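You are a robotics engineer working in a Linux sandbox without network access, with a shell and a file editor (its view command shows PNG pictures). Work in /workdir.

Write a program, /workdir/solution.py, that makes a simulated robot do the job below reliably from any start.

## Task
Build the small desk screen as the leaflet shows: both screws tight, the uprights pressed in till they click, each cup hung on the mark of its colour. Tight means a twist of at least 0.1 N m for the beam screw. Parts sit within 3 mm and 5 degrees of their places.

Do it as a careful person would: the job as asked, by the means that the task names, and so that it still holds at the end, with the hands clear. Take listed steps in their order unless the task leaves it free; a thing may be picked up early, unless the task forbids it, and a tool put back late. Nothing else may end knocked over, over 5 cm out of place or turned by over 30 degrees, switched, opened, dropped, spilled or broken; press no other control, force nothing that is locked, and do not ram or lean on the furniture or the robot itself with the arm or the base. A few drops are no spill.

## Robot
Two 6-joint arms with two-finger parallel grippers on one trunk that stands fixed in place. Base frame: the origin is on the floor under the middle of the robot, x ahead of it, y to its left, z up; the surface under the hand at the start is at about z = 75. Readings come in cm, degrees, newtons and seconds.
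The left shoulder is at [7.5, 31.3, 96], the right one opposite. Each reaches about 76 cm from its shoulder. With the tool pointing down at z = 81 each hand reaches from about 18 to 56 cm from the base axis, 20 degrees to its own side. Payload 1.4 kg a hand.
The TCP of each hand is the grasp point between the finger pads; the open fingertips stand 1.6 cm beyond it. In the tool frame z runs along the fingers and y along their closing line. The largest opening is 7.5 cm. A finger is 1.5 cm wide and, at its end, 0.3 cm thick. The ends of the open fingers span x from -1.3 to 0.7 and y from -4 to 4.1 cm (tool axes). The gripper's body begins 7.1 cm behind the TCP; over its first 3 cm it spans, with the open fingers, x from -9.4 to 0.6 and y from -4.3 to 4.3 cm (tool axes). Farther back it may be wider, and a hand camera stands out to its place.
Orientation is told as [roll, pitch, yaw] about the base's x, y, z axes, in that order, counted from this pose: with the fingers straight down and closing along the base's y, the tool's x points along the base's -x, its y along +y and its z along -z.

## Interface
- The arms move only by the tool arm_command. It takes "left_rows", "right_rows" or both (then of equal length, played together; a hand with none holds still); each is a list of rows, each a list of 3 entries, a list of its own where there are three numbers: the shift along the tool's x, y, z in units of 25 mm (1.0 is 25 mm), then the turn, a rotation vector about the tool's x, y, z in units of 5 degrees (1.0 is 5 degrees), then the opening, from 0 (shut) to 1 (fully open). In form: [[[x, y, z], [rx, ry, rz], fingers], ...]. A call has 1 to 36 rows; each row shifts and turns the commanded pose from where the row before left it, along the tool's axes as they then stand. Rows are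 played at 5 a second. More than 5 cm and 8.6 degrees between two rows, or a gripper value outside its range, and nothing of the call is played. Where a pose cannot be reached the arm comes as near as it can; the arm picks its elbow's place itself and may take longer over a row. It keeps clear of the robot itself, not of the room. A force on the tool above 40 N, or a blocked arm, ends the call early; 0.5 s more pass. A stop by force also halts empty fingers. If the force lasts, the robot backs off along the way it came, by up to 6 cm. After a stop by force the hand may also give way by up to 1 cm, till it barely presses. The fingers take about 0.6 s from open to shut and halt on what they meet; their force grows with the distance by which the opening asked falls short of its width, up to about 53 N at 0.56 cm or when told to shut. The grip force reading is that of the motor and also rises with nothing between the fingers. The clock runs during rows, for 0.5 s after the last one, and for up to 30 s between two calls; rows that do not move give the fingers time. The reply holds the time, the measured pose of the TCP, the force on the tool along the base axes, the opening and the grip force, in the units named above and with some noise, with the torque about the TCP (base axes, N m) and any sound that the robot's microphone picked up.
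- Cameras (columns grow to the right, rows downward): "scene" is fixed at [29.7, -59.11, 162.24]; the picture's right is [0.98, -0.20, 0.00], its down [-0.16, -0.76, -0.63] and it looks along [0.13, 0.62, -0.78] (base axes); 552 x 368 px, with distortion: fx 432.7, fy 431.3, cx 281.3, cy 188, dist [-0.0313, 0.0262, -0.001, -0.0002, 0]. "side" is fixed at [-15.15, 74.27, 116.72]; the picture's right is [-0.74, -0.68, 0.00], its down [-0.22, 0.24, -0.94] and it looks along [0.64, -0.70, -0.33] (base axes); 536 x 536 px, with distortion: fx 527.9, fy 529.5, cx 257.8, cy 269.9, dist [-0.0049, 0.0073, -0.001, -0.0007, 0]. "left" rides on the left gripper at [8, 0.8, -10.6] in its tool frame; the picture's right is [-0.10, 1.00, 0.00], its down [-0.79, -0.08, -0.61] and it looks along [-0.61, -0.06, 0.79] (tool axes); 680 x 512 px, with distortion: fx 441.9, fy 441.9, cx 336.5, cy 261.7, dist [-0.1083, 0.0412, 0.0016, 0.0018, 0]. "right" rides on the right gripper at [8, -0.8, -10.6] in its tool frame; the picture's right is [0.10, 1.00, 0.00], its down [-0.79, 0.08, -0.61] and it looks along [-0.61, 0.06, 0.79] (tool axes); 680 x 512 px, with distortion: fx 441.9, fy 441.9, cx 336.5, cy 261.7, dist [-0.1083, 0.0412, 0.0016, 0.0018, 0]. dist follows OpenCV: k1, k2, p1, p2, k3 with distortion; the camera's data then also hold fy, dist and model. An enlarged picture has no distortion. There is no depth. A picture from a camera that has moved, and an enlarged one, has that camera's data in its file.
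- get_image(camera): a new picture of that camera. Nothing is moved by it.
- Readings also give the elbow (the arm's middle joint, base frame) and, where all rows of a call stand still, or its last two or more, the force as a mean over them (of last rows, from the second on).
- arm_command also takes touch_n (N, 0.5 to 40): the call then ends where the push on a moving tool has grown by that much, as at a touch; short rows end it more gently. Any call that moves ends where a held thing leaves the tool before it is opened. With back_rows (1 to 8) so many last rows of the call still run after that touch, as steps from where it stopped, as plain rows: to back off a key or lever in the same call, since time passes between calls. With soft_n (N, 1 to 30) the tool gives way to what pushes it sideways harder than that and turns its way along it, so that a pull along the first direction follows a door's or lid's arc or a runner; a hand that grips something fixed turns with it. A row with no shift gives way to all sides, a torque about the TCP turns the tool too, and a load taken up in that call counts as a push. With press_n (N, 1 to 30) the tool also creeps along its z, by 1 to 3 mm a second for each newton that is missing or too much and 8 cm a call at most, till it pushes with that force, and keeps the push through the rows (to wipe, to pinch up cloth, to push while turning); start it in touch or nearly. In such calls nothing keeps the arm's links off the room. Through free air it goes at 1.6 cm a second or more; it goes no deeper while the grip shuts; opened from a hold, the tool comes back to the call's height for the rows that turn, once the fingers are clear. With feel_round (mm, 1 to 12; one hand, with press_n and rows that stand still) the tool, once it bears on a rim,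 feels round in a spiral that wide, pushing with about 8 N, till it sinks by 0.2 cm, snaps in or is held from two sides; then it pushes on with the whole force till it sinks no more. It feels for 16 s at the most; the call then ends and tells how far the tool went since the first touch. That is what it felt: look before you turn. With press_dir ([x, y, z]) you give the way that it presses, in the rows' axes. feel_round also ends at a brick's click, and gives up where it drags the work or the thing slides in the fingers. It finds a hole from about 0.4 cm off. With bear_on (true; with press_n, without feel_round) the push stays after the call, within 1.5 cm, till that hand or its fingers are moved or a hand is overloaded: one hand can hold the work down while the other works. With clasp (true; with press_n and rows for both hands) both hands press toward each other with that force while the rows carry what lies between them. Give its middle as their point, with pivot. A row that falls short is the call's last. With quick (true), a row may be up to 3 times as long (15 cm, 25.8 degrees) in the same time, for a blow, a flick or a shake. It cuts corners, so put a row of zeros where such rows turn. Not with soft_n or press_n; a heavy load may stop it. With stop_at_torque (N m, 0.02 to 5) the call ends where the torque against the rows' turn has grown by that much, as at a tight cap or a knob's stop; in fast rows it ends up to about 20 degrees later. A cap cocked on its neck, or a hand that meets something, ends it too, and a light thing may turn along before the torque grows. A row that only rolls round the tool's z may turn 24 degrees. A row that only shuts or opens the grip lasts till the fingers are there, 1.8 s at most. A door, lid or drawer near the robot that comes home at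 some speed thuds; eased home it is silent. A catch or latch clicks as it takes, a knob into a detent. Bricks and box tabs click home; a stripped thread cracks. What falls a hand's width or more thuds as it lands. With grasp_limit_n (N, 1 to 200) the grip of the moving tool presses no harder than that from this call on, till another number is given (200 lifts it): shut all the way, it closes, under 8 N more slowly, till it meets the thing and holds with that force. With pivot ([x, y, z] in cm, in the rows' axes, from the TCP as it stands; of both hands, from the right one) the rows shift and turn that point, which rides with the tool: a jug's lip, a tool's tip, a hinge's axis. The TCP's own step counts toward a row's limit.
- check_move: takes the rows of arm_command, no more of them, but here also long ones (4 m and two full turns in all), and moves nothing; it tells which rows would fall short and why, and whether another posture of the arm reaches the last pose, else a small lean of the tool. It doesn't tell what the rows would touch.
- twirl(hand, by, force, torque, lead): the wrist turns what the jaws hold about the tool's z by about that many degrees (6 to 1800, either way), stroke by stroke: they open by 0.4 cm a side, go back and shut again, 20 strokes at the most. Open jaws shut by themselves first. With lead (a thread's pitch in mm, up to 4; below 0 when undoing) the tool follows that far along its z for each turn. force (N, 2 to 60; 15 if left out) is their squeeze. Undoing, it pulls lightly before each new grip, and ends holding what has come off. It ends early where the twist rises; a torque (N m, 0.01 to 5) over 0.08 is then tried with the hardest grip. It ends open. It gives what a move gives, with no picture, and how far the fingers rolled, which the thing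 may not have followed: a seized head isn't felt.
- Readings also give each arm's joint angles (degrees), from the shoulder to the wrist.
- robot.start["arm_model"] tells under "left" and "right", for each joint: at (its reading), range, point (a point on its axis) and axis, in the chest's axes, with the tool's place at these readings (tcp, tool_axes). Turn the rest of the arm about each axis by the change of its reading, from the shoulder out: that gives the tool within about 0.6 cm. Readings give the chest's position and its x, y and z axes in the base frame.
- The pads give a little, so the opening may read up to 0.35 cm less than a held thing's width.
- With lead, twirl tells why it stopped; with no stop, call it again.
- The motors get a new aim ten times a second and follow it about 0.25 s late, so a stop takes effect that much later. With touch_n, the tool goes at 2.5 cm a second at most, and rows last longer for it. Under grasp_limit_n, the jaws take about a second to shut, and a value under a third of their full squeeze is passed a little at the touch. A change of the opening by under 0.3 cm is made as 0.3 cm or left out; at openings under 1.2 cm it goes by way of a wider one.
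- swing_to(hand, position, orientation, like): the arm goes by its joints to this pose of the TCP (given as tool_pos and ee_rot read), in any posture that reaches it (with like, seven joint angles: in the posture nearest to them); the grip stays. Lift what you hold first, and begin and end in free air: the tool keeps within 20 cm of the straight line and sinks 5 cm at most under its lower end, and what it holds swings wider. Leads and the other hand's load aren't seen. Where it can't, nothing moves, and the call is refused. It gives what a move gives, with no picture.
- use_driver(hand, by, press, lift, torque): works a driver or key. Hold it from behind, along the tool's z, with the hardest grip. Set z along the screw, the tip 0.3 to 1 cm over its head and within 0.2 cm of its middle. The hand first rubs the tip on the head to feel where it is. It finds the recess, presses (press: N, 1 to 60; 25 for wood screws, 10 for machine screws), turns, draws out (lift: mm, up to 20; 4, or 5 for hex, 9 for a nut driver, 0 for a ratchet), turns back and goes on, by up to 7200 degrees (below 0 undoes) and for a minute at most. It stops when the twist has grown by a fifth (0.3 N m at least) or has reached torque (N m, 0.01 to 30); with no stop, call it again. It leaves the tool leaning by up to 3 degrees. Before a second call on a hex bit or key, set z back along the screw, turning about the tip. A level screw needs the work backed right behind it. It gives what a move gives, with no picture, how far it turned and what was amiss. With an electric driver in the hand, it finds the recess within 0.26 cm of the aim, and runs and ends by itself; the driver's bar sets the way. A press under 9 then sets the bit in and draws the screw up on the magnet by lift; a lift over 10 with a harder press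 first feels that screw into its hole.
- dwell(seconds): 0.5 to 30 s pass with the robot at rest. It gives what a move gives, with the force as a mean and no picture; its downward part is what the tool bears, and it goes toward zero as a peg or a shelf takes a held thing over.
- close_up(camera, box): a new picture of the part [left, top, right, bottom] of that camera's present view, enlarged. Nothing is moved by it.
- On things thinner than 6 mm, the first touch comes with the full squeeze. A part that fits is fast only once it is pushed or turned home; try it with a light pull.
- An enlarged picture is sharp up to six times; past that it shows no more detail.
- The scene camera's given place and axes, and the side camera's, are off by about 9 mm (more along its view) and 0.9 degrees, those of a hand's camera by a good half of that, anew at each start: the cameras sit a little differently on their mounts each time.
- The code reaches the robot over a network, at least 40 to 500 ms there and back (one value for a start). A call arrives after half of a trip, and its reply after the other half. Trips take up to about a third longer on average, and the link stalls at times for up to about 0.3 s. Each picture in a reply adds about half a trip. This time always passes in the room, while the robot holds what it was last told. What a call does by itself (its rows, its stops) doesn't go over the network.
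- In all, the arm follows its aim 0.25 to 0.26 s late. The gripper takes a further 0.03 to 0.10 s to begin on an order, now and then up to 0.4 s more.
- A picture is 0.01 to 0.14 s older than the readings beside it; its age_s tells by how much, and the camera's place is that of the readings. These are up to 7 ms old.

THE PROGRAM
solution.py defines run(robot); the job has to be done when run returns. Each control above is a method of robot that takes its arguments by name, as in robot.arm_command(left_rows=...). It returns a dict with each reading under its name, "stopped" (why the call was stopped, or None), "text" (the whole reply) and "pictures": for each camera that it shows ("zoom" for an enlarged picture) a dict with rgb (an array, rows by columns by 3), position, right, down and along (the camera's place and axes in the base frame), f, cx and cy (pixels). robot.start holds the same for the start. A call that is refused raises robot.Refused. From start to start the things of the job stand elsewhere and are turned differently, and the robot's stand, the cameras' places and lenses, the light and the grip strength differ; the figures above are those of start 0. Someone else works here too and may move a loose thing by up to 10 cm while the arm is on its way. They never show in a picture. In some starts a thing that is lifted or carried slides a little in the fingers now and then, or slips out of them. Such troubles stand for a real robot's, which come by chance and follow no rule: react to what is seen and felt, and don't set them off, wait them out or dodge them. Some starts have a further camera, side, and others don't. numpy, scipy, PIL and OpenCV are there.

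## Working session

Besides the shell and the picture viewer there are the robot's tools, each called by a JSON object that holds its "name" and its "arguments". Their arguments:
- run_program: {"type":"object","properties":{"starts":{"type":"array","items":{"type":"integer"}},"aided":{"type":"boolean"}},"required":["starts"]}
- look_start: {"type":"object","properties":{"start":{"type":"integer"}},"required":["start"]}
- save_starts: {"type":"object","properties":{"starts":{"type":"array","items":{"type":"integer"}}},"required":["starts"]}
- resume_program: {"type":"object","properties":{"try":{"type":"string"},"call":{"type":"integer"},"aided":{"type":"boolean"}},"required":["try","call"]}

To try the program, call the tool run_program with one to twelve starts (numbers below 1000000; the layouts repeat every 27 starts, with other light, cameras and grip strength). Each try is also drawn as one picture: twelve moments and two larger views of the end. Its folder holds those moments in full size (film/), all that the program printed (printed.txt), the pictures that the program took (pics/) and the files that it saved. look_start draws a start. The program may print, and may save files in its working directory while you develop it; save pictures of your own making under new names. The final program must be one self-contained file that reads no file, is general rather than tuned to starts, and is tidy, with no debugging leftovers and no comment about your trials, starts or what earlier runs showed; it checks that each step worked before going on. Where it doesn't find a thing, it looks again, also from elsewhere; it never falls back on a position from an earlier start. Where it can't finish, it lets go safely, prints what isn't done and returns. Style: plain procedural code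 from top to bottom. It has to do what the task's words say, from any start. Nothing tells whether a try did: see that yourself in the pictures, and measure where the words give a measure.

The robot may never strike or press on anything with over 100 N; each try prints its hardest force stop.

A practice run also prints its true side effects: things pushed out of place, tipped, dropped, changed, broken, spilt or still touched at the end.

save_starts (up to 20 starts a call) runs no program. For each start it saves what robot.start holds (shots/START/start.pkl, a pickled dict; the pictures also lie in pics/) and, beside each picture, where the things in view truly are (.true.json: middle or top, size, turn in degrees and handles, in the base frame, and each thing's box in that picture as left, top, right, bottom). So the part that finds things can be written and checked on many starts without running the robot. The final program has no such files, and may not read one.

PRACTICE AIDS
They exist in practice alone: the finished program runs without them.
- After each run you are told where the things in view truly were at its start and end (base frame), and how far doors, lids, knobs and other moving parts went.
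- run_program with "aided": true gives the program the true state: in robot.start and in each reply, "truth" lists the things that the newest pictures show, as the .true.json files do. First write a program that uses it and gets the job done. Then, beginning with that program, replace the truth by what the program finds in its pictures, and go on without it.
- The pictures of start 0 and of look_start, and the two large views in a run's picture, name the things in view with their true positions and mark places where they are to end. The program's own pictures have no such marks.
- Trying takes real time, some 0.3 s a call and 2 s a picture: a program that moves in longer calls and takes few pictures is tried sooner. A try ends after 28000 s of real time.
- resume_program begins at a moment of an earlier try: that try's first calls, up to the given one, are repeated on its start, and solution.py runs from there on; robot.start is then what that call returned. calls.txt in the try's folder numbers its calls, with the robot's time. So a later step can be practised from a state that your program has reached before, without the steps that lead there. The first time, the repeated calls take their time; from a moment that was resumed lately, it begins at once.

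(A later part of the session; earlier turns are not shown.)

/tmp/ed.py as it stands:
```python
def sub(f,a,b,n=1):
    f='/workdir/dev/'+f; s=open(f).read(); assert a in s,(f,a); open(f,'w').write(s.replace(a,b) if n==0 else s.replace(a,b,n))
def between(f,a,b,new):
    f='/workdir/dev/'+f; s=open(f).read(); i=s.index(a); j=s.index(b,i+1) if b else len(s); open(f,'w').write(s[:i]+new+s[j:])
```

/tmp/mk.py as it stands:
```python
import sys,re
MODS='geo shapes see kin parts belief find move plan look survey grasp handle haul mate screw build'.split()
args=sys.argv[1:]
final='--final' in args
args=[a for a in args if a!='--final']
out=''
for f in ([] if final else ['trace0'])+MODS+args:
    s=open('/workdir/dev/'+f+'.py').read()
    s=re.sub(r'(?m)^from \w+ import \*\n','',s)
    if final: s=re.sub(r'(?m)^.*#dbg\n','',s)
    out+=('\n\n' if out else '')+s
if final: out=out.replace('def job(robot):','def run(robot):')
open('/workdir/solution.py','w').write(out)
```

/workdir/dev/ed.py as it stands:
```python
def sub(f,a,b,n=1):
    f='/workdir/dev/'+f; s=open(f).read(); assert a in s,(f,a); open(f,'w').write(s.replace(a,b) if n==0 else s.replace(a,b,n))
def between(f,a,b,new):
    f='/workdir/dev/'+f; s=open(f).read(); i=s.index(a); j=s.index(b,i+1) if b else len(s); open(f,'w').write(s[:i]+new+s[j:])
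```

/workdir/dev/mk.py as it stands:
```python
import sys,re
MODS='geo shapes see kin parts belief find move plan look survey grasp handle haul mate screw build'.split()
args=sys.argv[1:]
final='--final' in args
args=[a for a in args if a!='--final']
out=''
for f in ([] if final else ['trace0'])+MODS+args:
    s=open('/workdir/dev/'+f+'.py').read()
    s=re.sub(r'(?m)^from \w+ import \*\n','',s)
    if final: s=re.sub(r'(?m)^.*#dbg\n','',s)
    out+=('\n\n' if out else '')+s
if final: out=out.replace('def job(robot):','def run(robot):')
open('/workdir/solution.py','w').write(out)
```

```bash
cd /workdir && sed -n 1,420p solution.py
```

```text
from itertools import product

import cv2
import numpy as np
from scipy.sparse.csgraph import dijkstra
from scipy.spatial import ConvexHull
from scipy.spatial.transform import Rotation

# ---------------------------------------------------------------- geometry (cm, degrees)

HANDS = ("left", "right")
SIDE = {"left": 1, "right": -1}
OTHER = {"left": "right", "right": "left"}
TABLE = 75.0
X, Y, Z = np.eye(3)
DOWN = np.diag([-1.0, 1.0, -1.0])


def unit(v):
    return v / (np.linalg.norm(v, axis=-1, keepdims=True) + 1e-12)


def turn(axis, degrees):
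    return cv2.Rodrigues(np.asarray(axis, float) * np.radians(degrees))[0]


def turn_vector(R):
    """The rotation vector of R, in degrees."""
    v = np.array([R[2, 1] - R[1, 2], R[0, 2] - R[2, 0], R[1, 0] - R[0, 1]]) / 2
    sine, cosine = np.linalg.norm(v), (np.trace(R) - 1) / 2
    if cosine < -0.99:
        return np.degrees(cv2.Rodrigues(np.ascontiguousarray(R))[0].ravel())
    return unit(v) * np.degrees(np.arctan2(sine, cosine))


def pose(R=np.eye(3), p=(0, 0, 0)):
    T = np.eye(4)
    T[:3, :3], T[:3, 3] = R, p
    return T


def shift(x=0.0, y=0.0, z=0.0):
    return pose(p=(x, y, z))


def spin(axis, degrees):
    return pose(turn(axis, degrees))


def flat_pose(x, y, yaw, z=TABLE):
    return pose(turn(Z, yaw), (x, y, z))


def flat_poses(places):
    """The poses of any number of places (x, y, yaw)."""
    T, angle = np.zeros(places.shape[:-1] + (4, 4)) + np.eye(4), np.radians(places[..., 2])
    T[..., 0, 0], T[..., 0, 1], T[..., 1, 0], T[..., 1, 1] = np.cos(angle), -np.sin(angle), np.sin(angle), np.cos(angle)
    T[..., :2, 3] = places[..., :2]
    return T


def inverse(T):
    return pose(T[:3, :3].T, -T[:3, :3].T @ T[:3, 3])


def apply(T, points):
    return np.asarray(points, float) @ T[:3, :3].T + T[:3, 3]


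def nudge(v):
    """The pose of a small motion: three shifts, then a rotation vector."""
    return pose(turn(v[3:], 1.0), v[:3])


def gap(A, B):
    """The small motion, in A's axes, that leads from A to B."""
    D = inverse(A) @ B
    return np.r_[D[:3, 3], turn_vector(D[:3, :3])]


def pose_distance(A, B):
    """The larger of the shift between two poses and a third of the degrees between them."""
    move = gap(A, B)
    return max(np.linalg.norm(move[:3]), np.linalg.norm(move[3:]) / 3)


def carry_over(T):
    """The matrix that tells a small motion of frame T in the axes that T is given in."""
    R, p = T[:3, :3], T[:3, 3]
    A = np.zeros((6, 6))
    A[:3, :3] = A[3:, 3:] = R
    A[:3, 3:] = np.radians(np.cross(p, R.T).T)
    return A


def yaw_of(T):
    return np.degrees(np.arctan2(T[1, 0], T[0, 0]))


def tilt_of(T):
    return np.degrees(np.arccos(np.clip(T[2, 2], -1, 1)))


def wrap(degrees, period=360.0):
    return (degrees + period / 2) % period - period / 2


# ---------------------------------------------------------------- outlines of things
# An outline is a table of edge points: core point, tangent, the normals of the two faces that
# meet there, the rounding radius, a weight and the point's number along its edge.

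STEP = 0.1


def edge_rows(points, tangent, first, second, radius, weight):
    rows = np.zeros((len(points), 15))
    rows[:, 3:6], rows[:, 6:9], rows[:, 9:12] = tangent, first, second
    rows[:, 0:3] = points - radius * (rows[:, 6:9] + rows[:, 9:12])
    rows[:, 12], rows[:, 13], rows[:, 14] = radius, weight, np.arange(len(points)) - len(points) // 2
    return rows


def line(a, b, first=Z, second=Z, radius=0.0, weight=1.0):
    a, b = np.array(a, float), np.array(b, float)
    length = np.linalg.norm(b - a)
    half = max(0, int((length / 2 - radius - 0.06) / STEP))
    along = length / 2 + STEP * np.arange(-half, half + 1)
    return edge_rows(a + along[:, None] * unit(b - a), unit(b - a), first, second, radius, weight)


def ring(centre, size, face=Z, hole=False, radius=0.0, weight=1.0, arc=(0, 360)):
    count = max(4, int(max(48 / 360, np.radians(size) / STEP) * (arc[1] - arc[0])))
    angle = np.radians(arc[0] + (np.arange(count) + 0.5) / count * (arc[1] - arc[0]))
    out = np.c_[np.cos(angle), np.sin(angle), 0 * angle]
    return edge_rows(centre + size * out, np.cross(Z, out), face, -out if hole else out, radius, weight)


def rod(x, y, size, low, high, weight=1.0):
    rows = line((x, y, low), (x, y, high), 0 * Z, 0 * Z, 0.0, weight)
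    rows[:, 12] = size
    return np.vstack([rows, rows * np.r_[np.ones(12), -1, 1, 1]])


def block_edges(low, high, radius=0.0, base=1.0):
    ends, rows = np.array([low, high], float), []
    for axis in range(3):
        u, v = (axis + 1) % 3, (axis + 2) % 3
        for i, j in ((0, 0), (0, 1), (1, 0), (1, 1)):
            a, b = ends.copy()
            a[u] = b[u] = ends[i, u]
            a[v] = b[v] = ends[j, v]
            weight = base if axis != 2 and a[2] == low[2] else 1.0
            rows.append(line(a, b, np.eye(3)[u] * (2 * i - 1), np.eye(3)[v] * (2 * j - 1), radius, weight))
    return np.vstack(rows)


def rounded_rim(x, y, corner, z, face=Z, radius=0.0, weight=1.0, hole=False):
    """The rim of a rectangle with round corners that spans the ranges x and y at height z."""
    rows, out = [], -1 if hole else 1
    for i, sign in enumerate((-1, 1)):
        rows.append(line((x[0] + corner, y[i], z), (x[1] - corner, y[i], z), face, out * sign * Y, radius, weight))
        rows.append(line((x[i], y[0] + corner, z), (x[i], y[1] - corner, z), face, out * sign * X, radius, weight))
    if corner > 0.3:
        for k, (i, j) in enumerate(((1, 1), (0, 1), (0, 0), (1, 0))):
            centre = np.array([x[i] + corner * (1 - 2 * i), y[j] + corner * (1 - 2 * j), z])
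            rows.append(ring(centre, corner, face, hole, radius, weight, (90 * k, 90 * k + 90)))
    return np.vstack(rows)


def box(low, high, cuts=()):
    """A convex solid: a box, from which planes may cut something off."""
    return np.array(low, float), np.array(high, float), np.reshape(cuts, (-1, 4))


def drum(x, y, size, low, high):
    out = np.array([turn(Z, 22.5 * k)[0] for k in range(16)])
    return box((x - size, y - size, low), (x + size, y + size, high), np.c_[out, -out @ (x, y, 0) - 0.98 * size])


def hull(points, swell):
    cuts = np.unique(ConvexHull(points).equations.round(4), axis=0) - [0, 0, 0, swell]
    return box(points.min(0) - swell, points.max(0) + swell, cuts)


def solid_distance(points, low, high, cuts):
    beyond = np.maximum(low - points, points - high)
    distance = np.linalg.norm(np.maximum(beyond, 0), axis=-1) + np.minimum(beyond.max(-1), 0)
    return np.maximum(distance, (points @ cuts[:, :3].T + cuts[:, 3]).max(-1)) if len(cuts) else distance


def patch(colour, low, high, weight=1.0):
    """Points spread through a box that should all show one colour."""
    spread = (np.arange(1, 17)[:, None] * [0.618034, 0.414214, 0.732051]) % 1
    return colour, np.array(low) + spread * (np.array(high) - low), weight


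def shape(solids, edges, patches=(), period=360):
    """A thing's solids, outline and colours; it looks the same after a turn by period (0: any turn)."""
    return {"solids": solids, "edges": np.vstack(edges), "patches": patches, "period": period}


# ---------------------------------------------------------------- fitting an outline to pictures

DIRECTIONS = 12
SWELLING = 0.02


def make_view(picture):
    """A picture with its lens, and for each edge direction the distance to the nearest such edge."""
    rgb = picture["rgb"].astype(np.float32)
    level = np.log(cv2.GaussianBlur(rgb, (0, 0), 1.2) + 0.25 * rgb.mean() + 2)
    gx = cv2.Sobel(level, cv2.CV_32F, 1, 0, scale=1 / 8)
    gy = cv2.Sobel(level, cv2.CV_32F, 0, 1, scale=1 / 8)
    channel = (gx * gx + gy * gy).argmax(2)[..., None]
    gx, gy = np.take_along_axis(gx, channel, 2)[..., 0], np.take_along_axis(gy, channel, 2)[..., 0]
    floor = max(0.006, 2.2 * np.percentile(np.hypot(gx, gy)[::3, ::3], 35))
    edges = cv2.Canny((gx * 2e4).astype(np.int16), (gy * 2e4).astype(np.int16), floor * 2e4, floor * 4e4, L2gradient=True) > 0
    angle = np.arctan2(gy, gx) * DIRECTIONS / np.pi
    reach = [cv2.distanceTransform((~(edges & (abs(wrap(angle - k, DIRECTIONS)) < 1.1))).astype(np.uint8), cv2.DIST_L2, 3)
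             for k in range(DIRECTIONS)]
    return {"smooth": cv2.GaussianBlur(rgb, (0, 0), 0.8), "reach": np.minimum(reach, 250).astype(np.uint8),
            "floor": floor, "dark": 0.25 * rgb.mean() + 2, "f": np.array([picture["f"], picture.get("fy", picture["f"])]),
            "centre": np.array([picture["cx"], picture["cy"]]), "dist": np.array(picture.get("dist", np.zeros(5))),
            "size": np.array(rgb.shape[1::-1])}


def project(view, points):
    """Pixels of points given in the camera's axes."""
    k1, k2, p1, p2, _ = view["dist"]
    depth = np.maximum(points[..., 2], 0.5)
    x, y = np.clip(points[..., 0] / depth, -3, 3), np.clip(points[..., 1] / depth, -3, 3)
    rr = x * x + y * y
    bend = 1 + k1 * rr + k2 * rr * rr
    return np.stack([x * bend + 2 * p1 * x * y + p2 * (rr + 2 * x * x),
                     y * bend + p1 * (rr + 2 * y * y) + 2 * p2 * x * y], -1) * view["f"] + view["centre"]


def hidden(points, solids):
    """Which points a solid hides from the camera; solids are (pose, low corner, high corner, cuts)."""
    covered, length = np.zeros(len(points), bool), np.linalg.norm(points, axis=1)
    for T, low, high, cuts in solids:
        middle, size = apply(T, (low + high) / 2), np.linalg.norm(high - low) / 2
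        along = np.clip(points @ middle / length, 0, length)
        near = np.flatnonzero((middle @ middle - along * (2 * points @ middle / length - along) < size ** 2) & ~covered)
        if len(near):
            planes = np.vstack([np.c_[np.eye(3), 0.02 - high], np.c_[-np.eye(3), low + 0.02], cuts]) @ inverse(T)
            rate = points[near] @ planes[:, :3].T + 1e-12
            meet = -planes[:, 3] / rate
            enter, leave = np.where(rate < 0, meet, 0).max(1), np.where(rate > 0, meet, 1).min(1)
            covered[near] = (np.minimum(leave, 1) - np.maximum(enter, 0)) * length[near] > 0.15
    return covered


def in_picture(view, points, border=4):
    at = project(view, points)
    return (points[..., 2] > 3) & (at > border).all(-1) & (at < view["size"] - 1 - border).all(-1)


def visible_edges(view, outline, T, solids, spacing=4.0, border=4):
    """Edge points of an outline at pose T (in the camera's axes) that the picture should show."""
    rows = outline["edges"]
    eye = inverse(T)[:3, 3]
    sight = eye - rows[:, :3]
    distance = np.linalg.norm(sight, axis=1)
    sight /= distance[:, None]
    across = np.cross(rows[:, 3:6], sight)
    pixels = STEP * view["f"][0] * np.linalg.norm(across, axis=1) / distance
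    stride = np.minimum(2 ** np.ceil(np.log2(np.maximum(spacing / (pixels + 1e-6), 1))), 32)
    first, second = (rows[:, 6:9] * sight).sum(1), (rows[:, 9:12] * sight).sum(1)
    round_side = ~rows[:, 6:9].any(1)
    keep = (rows[:, 14] % stride == 0) & (round_side | (np.maximum(first, second) > 0.04))
    corner = unit(rows[:, 6:9] + rows[:, 9:12])
    rim = round_side | (np.minimum(first, second) < 0)
    out = unit(across) * np.where((across * corner).sum(1) < 0, -1, 1)[:, None]
    nearness = np.clip(rows[:, 12] / (distance * np.linalg.norm(across, axis=1) + 1e-6), -0.9, 0.9)[:, None]
    out = np.sqrt(1 - nearness ** 2) * out + nearness * np.cross(unit(across), rows[:, 3:6])
    out = (np.where(rim[:, None], out, corner) * np.where(rows[:, 12:13] < 0, -1, 1))[keep]
    rows, rim = rows[keep], rim[keep]
    local = rows[:, :3] + abs(rows[:, 12:13]) * out
    points = apply(T, local)
    keep = in_picture(view, points, border)
    keep[keep] = ~hidden(points[keep], [(T,) + s for s in outline["solids"]] + solids)
    weight = rows[:, 13] * np.where(rim | (rows[:, 12] < 0.05), 1.0, 0.3)
    return {"local": local[keep], "tangent": rows[keep, 3:6], "out": out[keep], "weight": weight[keep]}


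def edge_pixels(view, edges, T):
    """Where the edge points fall, their normals there, and how the pixels follow a small motion of T."""
    local, R = edges["local"], T[:3, :3]
    points = apply(T, local)
    at = project(view, points)
    along = unit(project(view, points + 0.01 * edges["tangent"] @ R.T) - at)
    moves = np.concatenate([np.broadcast_to(np.eye(3), (len(local), 3, 3)),
                            np.radians(np.cross(np.eye(3), local[:, None, :]))], 1) @ R.T
    slope = (project(view, points[:, None, :] + 0.001 * moves) - at[:, None, :]) / 0.001
    return at, np.c_[-along[:, 1], along[:, 0]], slope, points[:, 2]


def edge_misses(view, at, normal):
    """Distance from each pixel to the nearest edge of the picture that runs the same way."""
    direction = np.round(np.arctan2(normal[..., 1], normal[..., 0]) * DIRECTIONS / np.pi).astype(int) % DIRECTIONS
    u, v = np.moveaxis(np.clip(at + 0.5, 0, view["size"] - 1).astype(int), -1, 0)
    return view["reach"][direction, v, u].astype(np.float32)


def telling_weights(weight, rows, cover):
    """Weights that sum to one, half of them going by how much each point alone tells about the pose."""
    spread = np.linalg.inv(rows.T @ (rows * weight[:, None]) + np.linalg.inv(cover))
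    leverage = weight * (rows @ spread * rows).sum(1)
    return (weight / weight.sum() + leverage / leverage.sum()) / 2


def search_pose(views, outline, T, cover, solids, rng):
    """Try many poses round T, spread as its covariance says, and narrow in on the best."""
    root, tables = np.linalg.cholesky(cover + 1e-9 * np.eye(6)), []
    for number, view in enumerate(views):
        edges = visible_edges(view, outline, T, solids, 8.0 if number else 5.0)
        at, normal, slope, depth = edge_pixels(view, edges, T)
        slope = np.einsum("ij,nik->njk", root, slope).reshape(-1, 12)
        tables.append(np.c_[at, normal, slope, edges["weight"], np.maximum(1.3, 0.03 * view["f"][0] / depth), 0 * depth + number])
    table = np.vstack(tables).astype(np.float32)
    if len(table) < 8:
        return T
    slope = table[:, 4:16].reshape(-1, 6, 2) / table[:, 17, None, None]
    spread = np.sqrt((slope ** 2).sum((1, 2)).mean())
    if spread < 0.8:
        return T
    weight = telling_weights(table[:, 16], (slope * table[:, None, 2:4]).sum(2), np.eye(6) / 10)
    pick, weight = np.unique(np.searchsorted(np.cumsum(weight), (np.arange(320) + 0.5) / 321), return_counts=True)
    table, slope, weight = table[pick], slope[pick], weight / 320
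    axes, sizes, _ = np.linalg.svd(slope.transpose(1, 0, 2).reshape(6, -1) / np.sqrt(len(pick)), full_matrices=False)
    tries = rng.normal(size=(3000, 6)) * 1.2
    for width in np.geomspace(max(spread / 4, 1.5), 1, 7):
        moved = table[:, :2] + np.tensordot(tries.astype(np.float32), slope, (1, 1)) * table[:, 17:18]
        misses = np.hstack([edge_misses(view, moved[:, table[:, 18] == number], table[table[:, 18] == number, 2:4])
                            for number, view in enumerate(views)])
        score = (1 / (1 + (misses / width / table[:, 17]) ** 2)) @ weight - 0.004 * (tries ** 2).sum(1)
        best = tries[np.argsort(-score)[:60]]
        steps = np.minimum(0.6, width / (sizes + 1e-6)) * rng.normal(size=(900, 6)) * rng.uniform(0.2, 1, (900, 1))
        tries = np.vstack([best, best[(rng.random(900) ** 2 * 60).astype(int)] + steps @ axes.T])
    return T @ nudge(root @ best[0])


def find_edges(view, at, normal, reach):
    """For each point, the offset along its normal of the likeliest edge, and whether there is one."""
    offsets = np.arange(-2 * reach - 3, 2 * reach + 3.1) / 2
    along = np.c_[normal[:, 1], -normal[:, 0]]
    strip = at[:, None, :] + offsets[None, :, None] * normal[:, None, :]
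    profile = sum(cv2.remap(view["smooth"], (strip + k * along[:, None, :]).astype(np.float32), None, cv2.INTER_CUBIC,
                            borderMode=cv2.BORDER_REPLICATE) for k in (-1.5, 0, 1.5)) / 3
    slope = np.linalg.norm(profile[:, 4:] - profile[:, :-4], axis=2) / 2 / np.sqrt(3)
    contrast = slope / (profile[:, 2:-2].mean(2) + view["dark"]) / view["floor"]
    before, here, after = slope[:, :-2], slope[:, 1:-1], slope[:, 2:]
    peak = (here >= before) & (here > after) & (contrast[:, 1:-1] > 0.8)
    place = offsets[3:-3] + 0.25 * (before - after) / np.minimum(before - 2 * here + after, -1e-6)
    merit = peak * np.minimum(contrast[:, 1:-1], 6) ** 0.5 * np.exp(-0.5 * (offsets[3:-3] / (0.5 * reach)) ** 2)
    best, index = merit.argmax(1), np.arange(len(at))
    return place[index, best], peak[index, best], np.minimum(contrast[:, 1:-1][index, best] / 3, 1)


def measure_edges(view, edges, T, reach):
    """A table of edge points: how each follows the pose and a swelling of the thing, its offset, its weight in the fit,
    its weight in the outline and whether it was found."""
    at, normal, slope, depth = edge_pixels(view, edges, T)
    scale = view["f"][0] / depth
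    offset, there, sharp = find_edges(view, at, normal, int(reach * np.clip(np.median(scale) / 40, 1, 2)))
    rows = np.einsum("nik,nk->ni", slope, normal)
    error = np.hypot(0.35, 0.012 * scale)
    width = np.maximum(0.4 * reach, 2 * error)
    weight = edges["weight"] * there * sharp / (1 + (offset / width) ** 2) ** 2 / error ** 2 * np.minimum(0.25, 3.3 / scale)
    found = there & (abs(offset) < np.maximum(1.2, 2.5 * error))
    return np.c_[rows, (rows[:, :3] * edges["out"]).sum(1), offset, weight, edges["weight"], found]


def refine_pose(views, outline, T, prior, cover, solids):
    """Pull the outline onto the edges of pictures taken from one place.

    Gives the pose, what the pictures say about it (a matrix and a vector of information),
    the share of the outline that was found, and the number of points looked for.
    """
    belief = np.linalg.inv(cover + 1e-9 * np.eye(6))
    for stage, reach in enumerate((4, 4, 3, 2, 2)):
        if stage in (0, 2):
            shown = [(view, visible_edges(view, outline, T, solids)) for view in views]
        tables = [measure_edges(view, edges, T, reach) for view, edges in shown if len(edges["local"]) > 3]
        if not tables:
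            return prior, np.zeros((6, 6)), np.zeros(6), 0.0, 0
        table = np.vstack(tables)
        sums = table[:, :7].T @ (table[:, :8] * table[:, 8:9])
        sums = sums[:6] - np.outer(sums[:6, 6], sums[6]) / (sums[6, 6] + 1 / SWELLING ** 2)
        matrix, vector = sums[:, :6], sums[:, 7]
        step = np.linalg.solve(matrix + belief, vector + belief @ gap(T, prior))
        T, vector = T @ nudge(step), vector - matrix @ step
    share = telling_weights(table[:, 9], table[:, :6], np.diag(np.repeat([0.05, 0.4], 3) ** 2)) @ table[:, 10]
    return T, matrix, vector, share, len(table)


# ---------------------------------------------------------------- the arms' geometry

BASE = {"left": np.array([6.0, 30.0, 96.0]), "right": np.array([6.0, -30.0, 96.0])}
LINKS = np.array([[0, 0, 0], [2, 0, 0], [0, 0, 26.4], [24.5, 0, 6], [0, 0, -7.4], [0, 0, 0]])
AXES = [2, 1, 1, 1, 0, 2]
ZEROS = np.array([0, 0, 90, 90, 0, 0])
FLANGE = pose(DOWN, (-4.4, 0, -16.63))
LOWEST = np.array([-140, -80, 0, -88, -88, -118])
HIGHEST = np.array([140, 118, 160, 88, 88, 118])
MASSES = [(1, (0, 0, 13), 1.0), (2, (14, 0, 5), 0.9), (3, (0, 0, -5), 0.4), (4, (0, 0, 0), 0.3), (6, (-3, 0, -9), 0.8)]
GIVE = [0, 0.04, 0.08, 0.37, 0.71]
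FINGER_EDGES = [(-1, [(0.666, 0.388, 1.322), (0.691, 0.803, -1.14), (0.705, 2.542, -5.354), (0.683, 2.561, -6.247)]),
                (-1, [(0.527, 0.073, 1.668), (-0.675, 0.028, 1.452), (-4.519, 0.225, -2.992)]),
                (1, [(0.654, 0.277, 1.41), (0.682, 0.712, -1.135), (0.669, 2.31, -4.931), (0.425, 2.485, -6.505)]),
                (1, [(0.344, -0.044, 1.906), (-1.248, -0.071, 0.695), (-4.667, 0.158, -3.113)]),
                (1, [(0.747, -3.091, -6.349), (0.679, 2.467, -6.29)])]
FINGER_WAIST = [(0.7, 0, -1.14), (0.7, 0.78, -1.14), (-2.9, 0, -1.14), (-2.9, 0.4, -1.14)]
FINGER_TIP = [(0.68, 0, 1.65), (-0.75, 0, 1.65), (0.68, 0.33, 1.65), (-0.75, 0.3, 1.65)]
FINGER_ROOT = [(0.7, 0, -6.3), (0.7, 2.55, -5.2), (0.7, 2.55, -6.3), (-9.4, 0, -6.3), (-9.4, 0.5, -6.3), (-7.5, 0, -5.3)]
FINGER_PIECES = {side: [hull(np.array(FINGER_WAIST + end) * [1, side, 1], 0.1) for end in (FINGER_TIP, FINGER_ROOT)] for side in (-1, 1)}
FINGER_SPHERES = [(0.5, 1.47, 0.17), (-0.6, 1.47, 0.17), (0.45, 0.5, 0.26), (-0.5, 0.5, 0.24), (-1.35, 0.5, 0.22),
                  (0.35, -0.8, 0.37), (-1, -0.8, 0.33), (-2.3, -0.8, 0.3), (0.1, -2.4, 0.65), (-1.9, -2.4, 0.5),
                  (-3.6, -2.4, 0.4), (-0.2, -4.1, 1.0), (-3, -4.1, 0.8), (-5.3, -4.1, 0.6), (-0.5, -5.6, 1.3),
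```

View /workdir/start0/pics/000_scene.png

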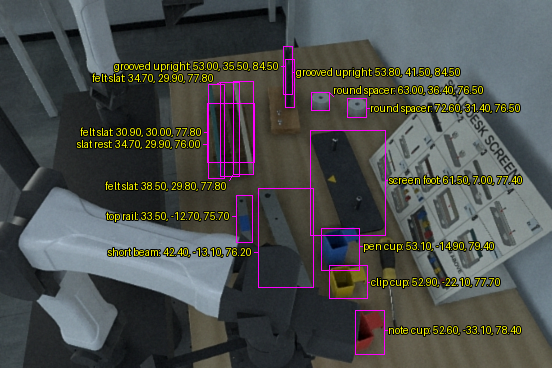

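```bash
cd /workdir/dev && cat survey.py haul.py; head -5 geo.py
```

```text
from look import *
# ---------------------------------------------------------------- looking for things

LAID_OUT = ["foot", "beam", "rail", *CUPS, *SLATS[::-1], *SPACERS, "group"]
ZONES = [("left", 58, 5), ("right", 38, -14), ("left", 60, 33), ("right", 52, -20), ("left", 35, 30)]
TUMBLES = {"spacer": [(X, 0), (X, 90)], "screw": [(X, 83)], "upright": [(X, 90), (Y, 90)], "slat": [(X, 90), (X, 0)],
           "beam": [(X, 0), (X, 90)], "rail": [(X, 0), (X, 90), (X, -90), (X, 180)], "cup": [(X, 0), (X, 90), (Y, 90), (Y, -90)]}
ON_THE_HOOK = {"pen": [(X, -72)], "clip": [(X, -56), (X, 174)], "note": [(X, -65), (X, 174)]}


def lying_ways(name, fallen=False):
    """The ways in which a part can be laid on the bare table, or can have fallen there."""
    turns = [spin(*tumble) for tumble in TUMBLES.get(kind_of(name), [(X, 0)]) + ON_THE_HOOK.get(name, []) * fallen]
    edges = SHAPES[name]["edges"]
    return [shift(z=TABLE - (apply(T, edges[:, :3])[:, 2] - edges[:, 12] * edges[:, 6:9].any(1)).min()) @ T for T in turns]


def search_from(robot, hand, points, distances, wanted, across=None):
    """Look at these points of the table, follow the known things there and search for the wanted ones."""
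    goal = viewpoint(hand, points, distances, 55, across=across, margin=2.2)
    if goal is None or not travel(robot, hand, goal):
        return
    view = take_view(robot, hand)
    for name in riders_of(None):
        follow(hand, [view], name, 0.65)
    shades = colour_shades(hand, view)
    for name, ways in wanted.items():
        if name not in PLACE:
            discover(hand, view, shades, name, ways)
    show(hand, [view])  #dbg


def zone_points(x, y, depth=9, width=21):
    return [(x + a * depth, y + b * width, TABLE + 2) for a, b in product((-1, 0, 1), repeat=2)]


def nearer_hand(point):
    hand = "left" if point[1] > 0 else "right"
    return OTHER[hand] if held_by(hand) else hand


def seek(robot, wanted, zones, rounds=3):
    """Search the zones for things, given with the ways they may lie, and look closer at whatever was only glimpsed."""
    GLIMPSES.clear()
    for number, (hand, points) in enumerate(rounds * zones):
        if all(name in PLACE for name in wanted):
            break
        search_from(robot, hand, points, (30, 60), wanted, None if number < len(zones) else RANDOM.normal(size=3))
        for name in list(wanted) * ((number + 1) % len(zones) == 0):
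            for _, place in sorted(GLIMPSES.pop(name, []), key=lambda glimpse: -glimpse[0])[:2]:
                if name not in PLACE:
                    points = apply(place, 1.15 * outer_points(name))
                    search_from(robot, nearer_hand(place[:3, 3]), points[RANDOM.integers(len(points), size=24)], (22, 55), wanted)
    return all(name in PLACE for name in wanted)


def ungroup(base, riders):
    """Tell a thing and the parts that ride on it apart."""
    believe(base, "group", np.eye(4), np.zeros(6))
    attach(base, None)
    forget("group")
    for name, place in riders.items():
        believe(name, base, place, [0.05, 0.05, 0.03, 1, 1, 2] if base == "block" else [0.04, 0.04, 0.04, 0.3, 0.3, 0.3])


def table_zones():
    return [(hand, zone_points(x, y)) for hand, x, y in ZONES]


def survey(robot):
    """Find all the parts, keeping above whatever may stand on the table."""
    FIXTURES["unseen"] = (np.eye(4), [box((24, -55, TABLE), (80, 60, 93))])
    for hand in HANDS:
        set_grip(robot, hand, 5)
        follow_fingers(hand, take_view(robot, hand))
        set_grip(robot, hand, 0.5)
    SHAPES["group"] = group_shape("block", FITTINGS)
    if not seek(robot, {name: [shift(z=TABLE + 0.6 * (name in SLATS))] for name in LAID_OUT}, table_zones()):
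        return False
    ungroup("block", FITTINGS)
    FIXTURES["rest"] = (sorted(map(where, SLATS), key=lambda T: T[0, 3])[1], REST)
    del FIXTURES["unseen"]
    return True


def is_confirmed(robot, name):
    """Look at a thing that was just found from another side, and forget it if it doesn't fit from there."""
    points, hand = apply(where(name), 1.15 * outer_points(name)), nearer_hand(where(name)[:3, 3])
    sight = (where(name) - camera_pose(hand))[:3, 3]
    goal = viewpoint(hand, points[RANDOM.integers(len(points), size=24)], (22, 55), 50, across=sight, skip=[name], margin=2.2)
    if goal is not None and travel(robot, hand, goal):
        view = take_view(robot, hand)
        for other in riders_of(None):
            if not follow(hand, [view], other, 0.62) and other == name:
                forget(name)
        show(hand, [view])  #dbg
    return name in PLACE


def find_again(robot, name):
    """Search for a thing that is no longer where it was, together with what rides on it; first near that place."""
    last, riders, ways = where(name), riders_of(name), lying_ways(name, True)
    if CARRIER[name] is None and tilt_of(last) < 8 and name != "foot":
        ways = [shift(z=last[2, 3])] + [way for way in ways if abs(way - shift(z=last[2, 3])).max() > 0.2]
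    top = max(apply(where(other), outer_points(other))[:, 2].max() for other in [name, *riders])
    points = apply(last, outer_points(name))
    low, high = points.min(0) - 10, points.max(0) + 10
    FIXTURES["unseen"] = (np.eye(4), [box((*low[:2], TABLE), (*high[:2], TABLE + 7 if CARRIER[name] in HANDS else top))])
    for other in [*riders, name]:
        forget(other)
    target = "group" if riders else name
    SHAPES["group"] = group_shape(name, riders)
    near = zone_points(*last[:2, 3], *(high - low)[:2] / 3)
    zones = [(hand, near) for hand in (nearer_hand(last[:3, 3]), nearer_hand(last[:3, 3] + 20 * Y))]
    trace("FIND AGAIN", name, last[:3, 3])  #dbg
    for hand in HANDS:
        if not held_by(hand):
            set_grip(robot, hand, 0.5)
    for last_try in (False, False, True):
        found = seek(robot, {target: ways}, zones[:1], 2) or seek(robot, {target: ways}, zones[1:] + table_zones(), 2)
        if not found or last_try or is_confirmed(robot, target):
            break
    if found and riders:
        ungroup(name, riders)
    del FIXTURES["unseen"]
    trace("FOUND", name, found, *([where(name)[:3, 3], tilt_of(where(name)), against_truth()] if found else []))  #dbg
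    return found
from handle import *
# ---------------------------------------------------------------- bringing the foot within reach
# Pulled by one stud, the foot trails like a cart whose axle lies TRAIL behind that stud.

TRAIL = 18.0
SITE, SITE_ROOM = np.array([39.5, 1.0, -145.0]), np.array([2.5, 3.0, 14.0])
IN_THE_WAY = ["rail", "beam"] + list(CUPS)
SCREEN = [box((-21, -8, 0), (21, 8, 1)), box((-21, -3, 0), (21, 3, 22))]


def trailing_places(foot, tracks):
    """The foot's places (x, y, yaw) as its stud follows each of the tracks."""
    axle, places = apply(foot, (STUD - TRAIL, 0, 0))[:2], []
    for stud in np.moveaxis(tracks, -2, 0):
        along = unit(stud - axle)
        axle = stud - TRAIL * along
        places.append(np.concatenate([stud - STUD * along, np.degrees(np.arctan2(along[..., 1:], along[..., :1]))], -1))
    return np.stack(places, -2)


def plan_haul(skip):
    """Places through which the foot can be pulled to the building site, clear of the things that stay."""
    foot = where("foot")
    start, part = stud_of(foot)[:2], np.linspace(0, 1, 25)[1:, None]
    ends = stud_of(flat_poses(SITE))[:2] + RANDOM.normal(size=(1500, 1, 2)) * 3.5
    bends = RANDOM.normal(size=(1500, 1, 2)) * np.linalg.norm(ends - start, axis=-1, keepdims=True) / 6
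    places = trailing_places(foot, start + (ends - start) * part + 4 * part * (1 - part) * bends)
    cost = (((places[:, -1] - SITE) / SITE_ROOM) ** 2).sum(1) + (bends[:, 0] ** 2).sum(1) / 20
    places, cost = places[np.argsort(cost)[:200]], np.sort(cost)[:200]
    rim = [(x, y, 0.5) for x in np.linspace(-17, 17, 12) for y in (-5, 5)] + [(x, y, 0.5) for x in (-19, 19) for y in (-2, 2)]
    poses = shift(z=TABLE) @ flat_poses(places[:, 1::2])
    points = np.array(rim) @ poses[..., :3, :3].swapaxes(-1, -2) + poses[..., None, :3, 3]
    nearest = np.min([thing_distance(points, *group).min(-1) for group in surroundings("right", skip + ["foot", "table", "leaflet", "screwdriver"])], 0)
    cost += 3 * np.maximum(2.5 - nearest.min(1), 0) ** 2 + 10 * np.maximum(1.2 - nearest.min(1), 0) + np.maximum(4 - nearest[:, -1], 0) ** 2
    cost += np.maximum(21 - points[:, -1, :24, 0].min(1), 0) ** 2
    trace("  haul plan", places[cost.argmin(), -1], cost.min(), nearest[cost.argmin()].min())  #dbg
    return shift(z=TABLE) @ flat_poses(places[cost.argmin()])


def swept_space(poses, tool):
    """Spheres that the foot and the hand on its stud pass through."""
    centres, radii = body_spheres(arm_frames("right", reading_for("right", poses @ tool)[0]), 2)
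    plate = np.vstack([apply(T, [(x, y, 1) for x in range(-18, 19, 3) for y in (-3, 3)]) for T in poses])
    low = centres[..., 2] - radii < TABLE + 12
    return np.vstack([plate, centres[low]]), np.r_[np.full(len(plate), 2.5), (radii + 0 * low)[low]]


def clear_the_way(robot):
    """Set aside the parts that lie where the foot has to pass."""
    poses = np.vstack([where("foot")[None], plan_haul(IN_THE_WAY)])
    swept = swept_space(poses, choose_grasp("right", "foot", poses[-1:], (0, 0), IN_THE_WAY)["tool"])
    for name in 3 * IN_THE_WAY:
        if name in PLACE and sphere_distance(apply(where(name), outer_points(name)), *swept).min() < 1.2:
            place, worth = choose_stopover(name, lying_ways(name)[:1], poses[-1] @ SEATS[name], (3, FINE_BEND), swept, [(poses[-1], SCREEN)])
            if worth > HOPELESS or place is not None and has_fallen(name):
                move_part(robot, name, place)
            checkpoint("parked_" + name)  #dbg


def stud_of(foot):
    return foot[..., :3, 3] + STUD * foot[..., :3, 0]


def trail_to(stud):
    """The foot's pose once its stud has been pulled straight to this point."""
    track = np.linspace(stud_of(where("foot")), stud, 5)[1:, :2]
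    return shift(z=TABLE) @ flat_poses(trailing_places(where("foot"), track)[-1])


def drag_foot(robot, poses):
    """Pull the foot through these poses with the hand that grips its stud, pushing as hard as it takes."""
    tool, force = inverse(where("foot")) @ where("right"), 9.0
    for _ in range(10):
        stud = stud_of(where("foot"))
        ahead = np.linalg.norm(stud_of(poses) - stud, axis=1)
        if ahead[-1] < 1 or ahead.argmin() == len(poses) - 1 or ARM["right"]["width"] < 0.8 or ARM["right"]["lost"]:
            break
        goal = trail_to(stud_of(poses[np.flatnonzero(ahead < max(3.5, ahead.min() + 1)).max()]))
        heading = unit(stud_of(goal) - stud)
        glide(robot, "right", goal @ tool, 0.7, force * heading)
        reached = stud_of(where("right") @ inverse(tool))
        force = min(force + 1.5 * (stud_of(goal) - reached) @ heading, 22)
        PLACE["foot"] = trail_to(reached)
        loosen_flat("foot", 0.8, 3)
        loosen(("right", "slack"), [0.2, 0.2, 0.2, 0.6, 0.6, 0.3])
        look(robot, "right", ["foot"])
        trace("  haul", where("foot")[:2, 3], yaw_of(where("foot")), "force", force, "slip", gap(where("foot") @ tool, where("right")), ARM["right"]["width"])  #dbg


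def haul_foot(robot):
    """Pull the foot by its right stud, a stretch at a time, to where both hands can work on it."""
    for _ in range(10):
        poses = plan_haul([])
        lengths = np.linalg.norm(stud_of(poses) - stud_of(where("foot")), axis=1)
        if lengths[-1] < 2:
            return True
        poses = poses[lengths < 0.01 + lengths[-1] / np.ceil(lengths[-1] / 13)]
        grasp = choose_grasp("right", "foot", shift(-5) @ poses[-1:], (0, 0))
        if reach_for(robot, "foot", grasp):
            if grip(robot, "foot", grasp):
                drag_foot(robot, poses)
            let_go(robot, "right", "foot", None)
            loosen_flat("foot", 0.5, 2)
            if not is_there(robot, "right", "foot"):
                relocate(robot, "foot")
        if "foot" not in PLACE:
            break
    return False
from trace0 import *
from itertools import product

import cv2
import numpy as np
```

```bash
cd /workdir/dev && PYTHONPATH=. python3 - <<'E'
import ed
ed.sub('geo.py','from itertools import product\n','''"""Build the small desk screen as its leaflet shows.

The hand cameras find the parts by their outlines, and one filter keeps track of the parts and of the arms' errors.
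The foot is pulled to where both hands reach it. Then spacers, beam, screws, uprights, slats, rail and cups go in,
each set by one hand while the other one watches, and each checked before the next. The job begins at run, at the end.
"""
from itertools import product
''')
E
python3 mk.py --final && cd .. && python3 -m py_compile solution.py && head -12 solution.py && tail -32 solution.py && cp solution.py final_046.py && rm -rf dev_bak046 && mkdir dev_bak046 && cp dev/*.py dev_bak046/
```

```text
"""Build the small desk screen as its leaflet shows.

The hand cameras find the parts by their outlines, and one filter keeps track of the parts and of the arms' errors.
The foot is pulled to where both hands reach it. Then spacers, beam, screws, uprights, slats, rail and cups go in,
each set by one hand while the other one watches, and each checked before the next. The job begins at run, at the end.
"""
from itertools import product

import cv2
import numpy as np
from scipy.sparse.csgraph import dijkstra
from scipy.spatial import ConvexHull


def build(robot, undone):
    """Do the steps in their order, and strike each from the list once it is done."""
    if not survey(robot):
        return
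    clear_the_way(robot)
    if not haul_foot(robot):
        return
    call_the_roll(robot, ["block", *IN_THE_WAY])
    assemble(robot, undone)


def assemble(robot, undone):
    while undone:
        if not do_step(robot, undone[0]):
            break
        undone.pop(0)


def run(robot):
    undone = list(SEATS)
    begin_belief(robot.start)
    begin_driving(robot)
    try:
        build(robot, undone)
    except Exception as trouble:
        print("Stopped by", repr(trouble))
    for hand in HANDS:
        put_aside(robot, hand)
        go_home(robot, hand)
    print("Not done: " + ", ".join(undone) if undone else "The desk screen is built.")
```

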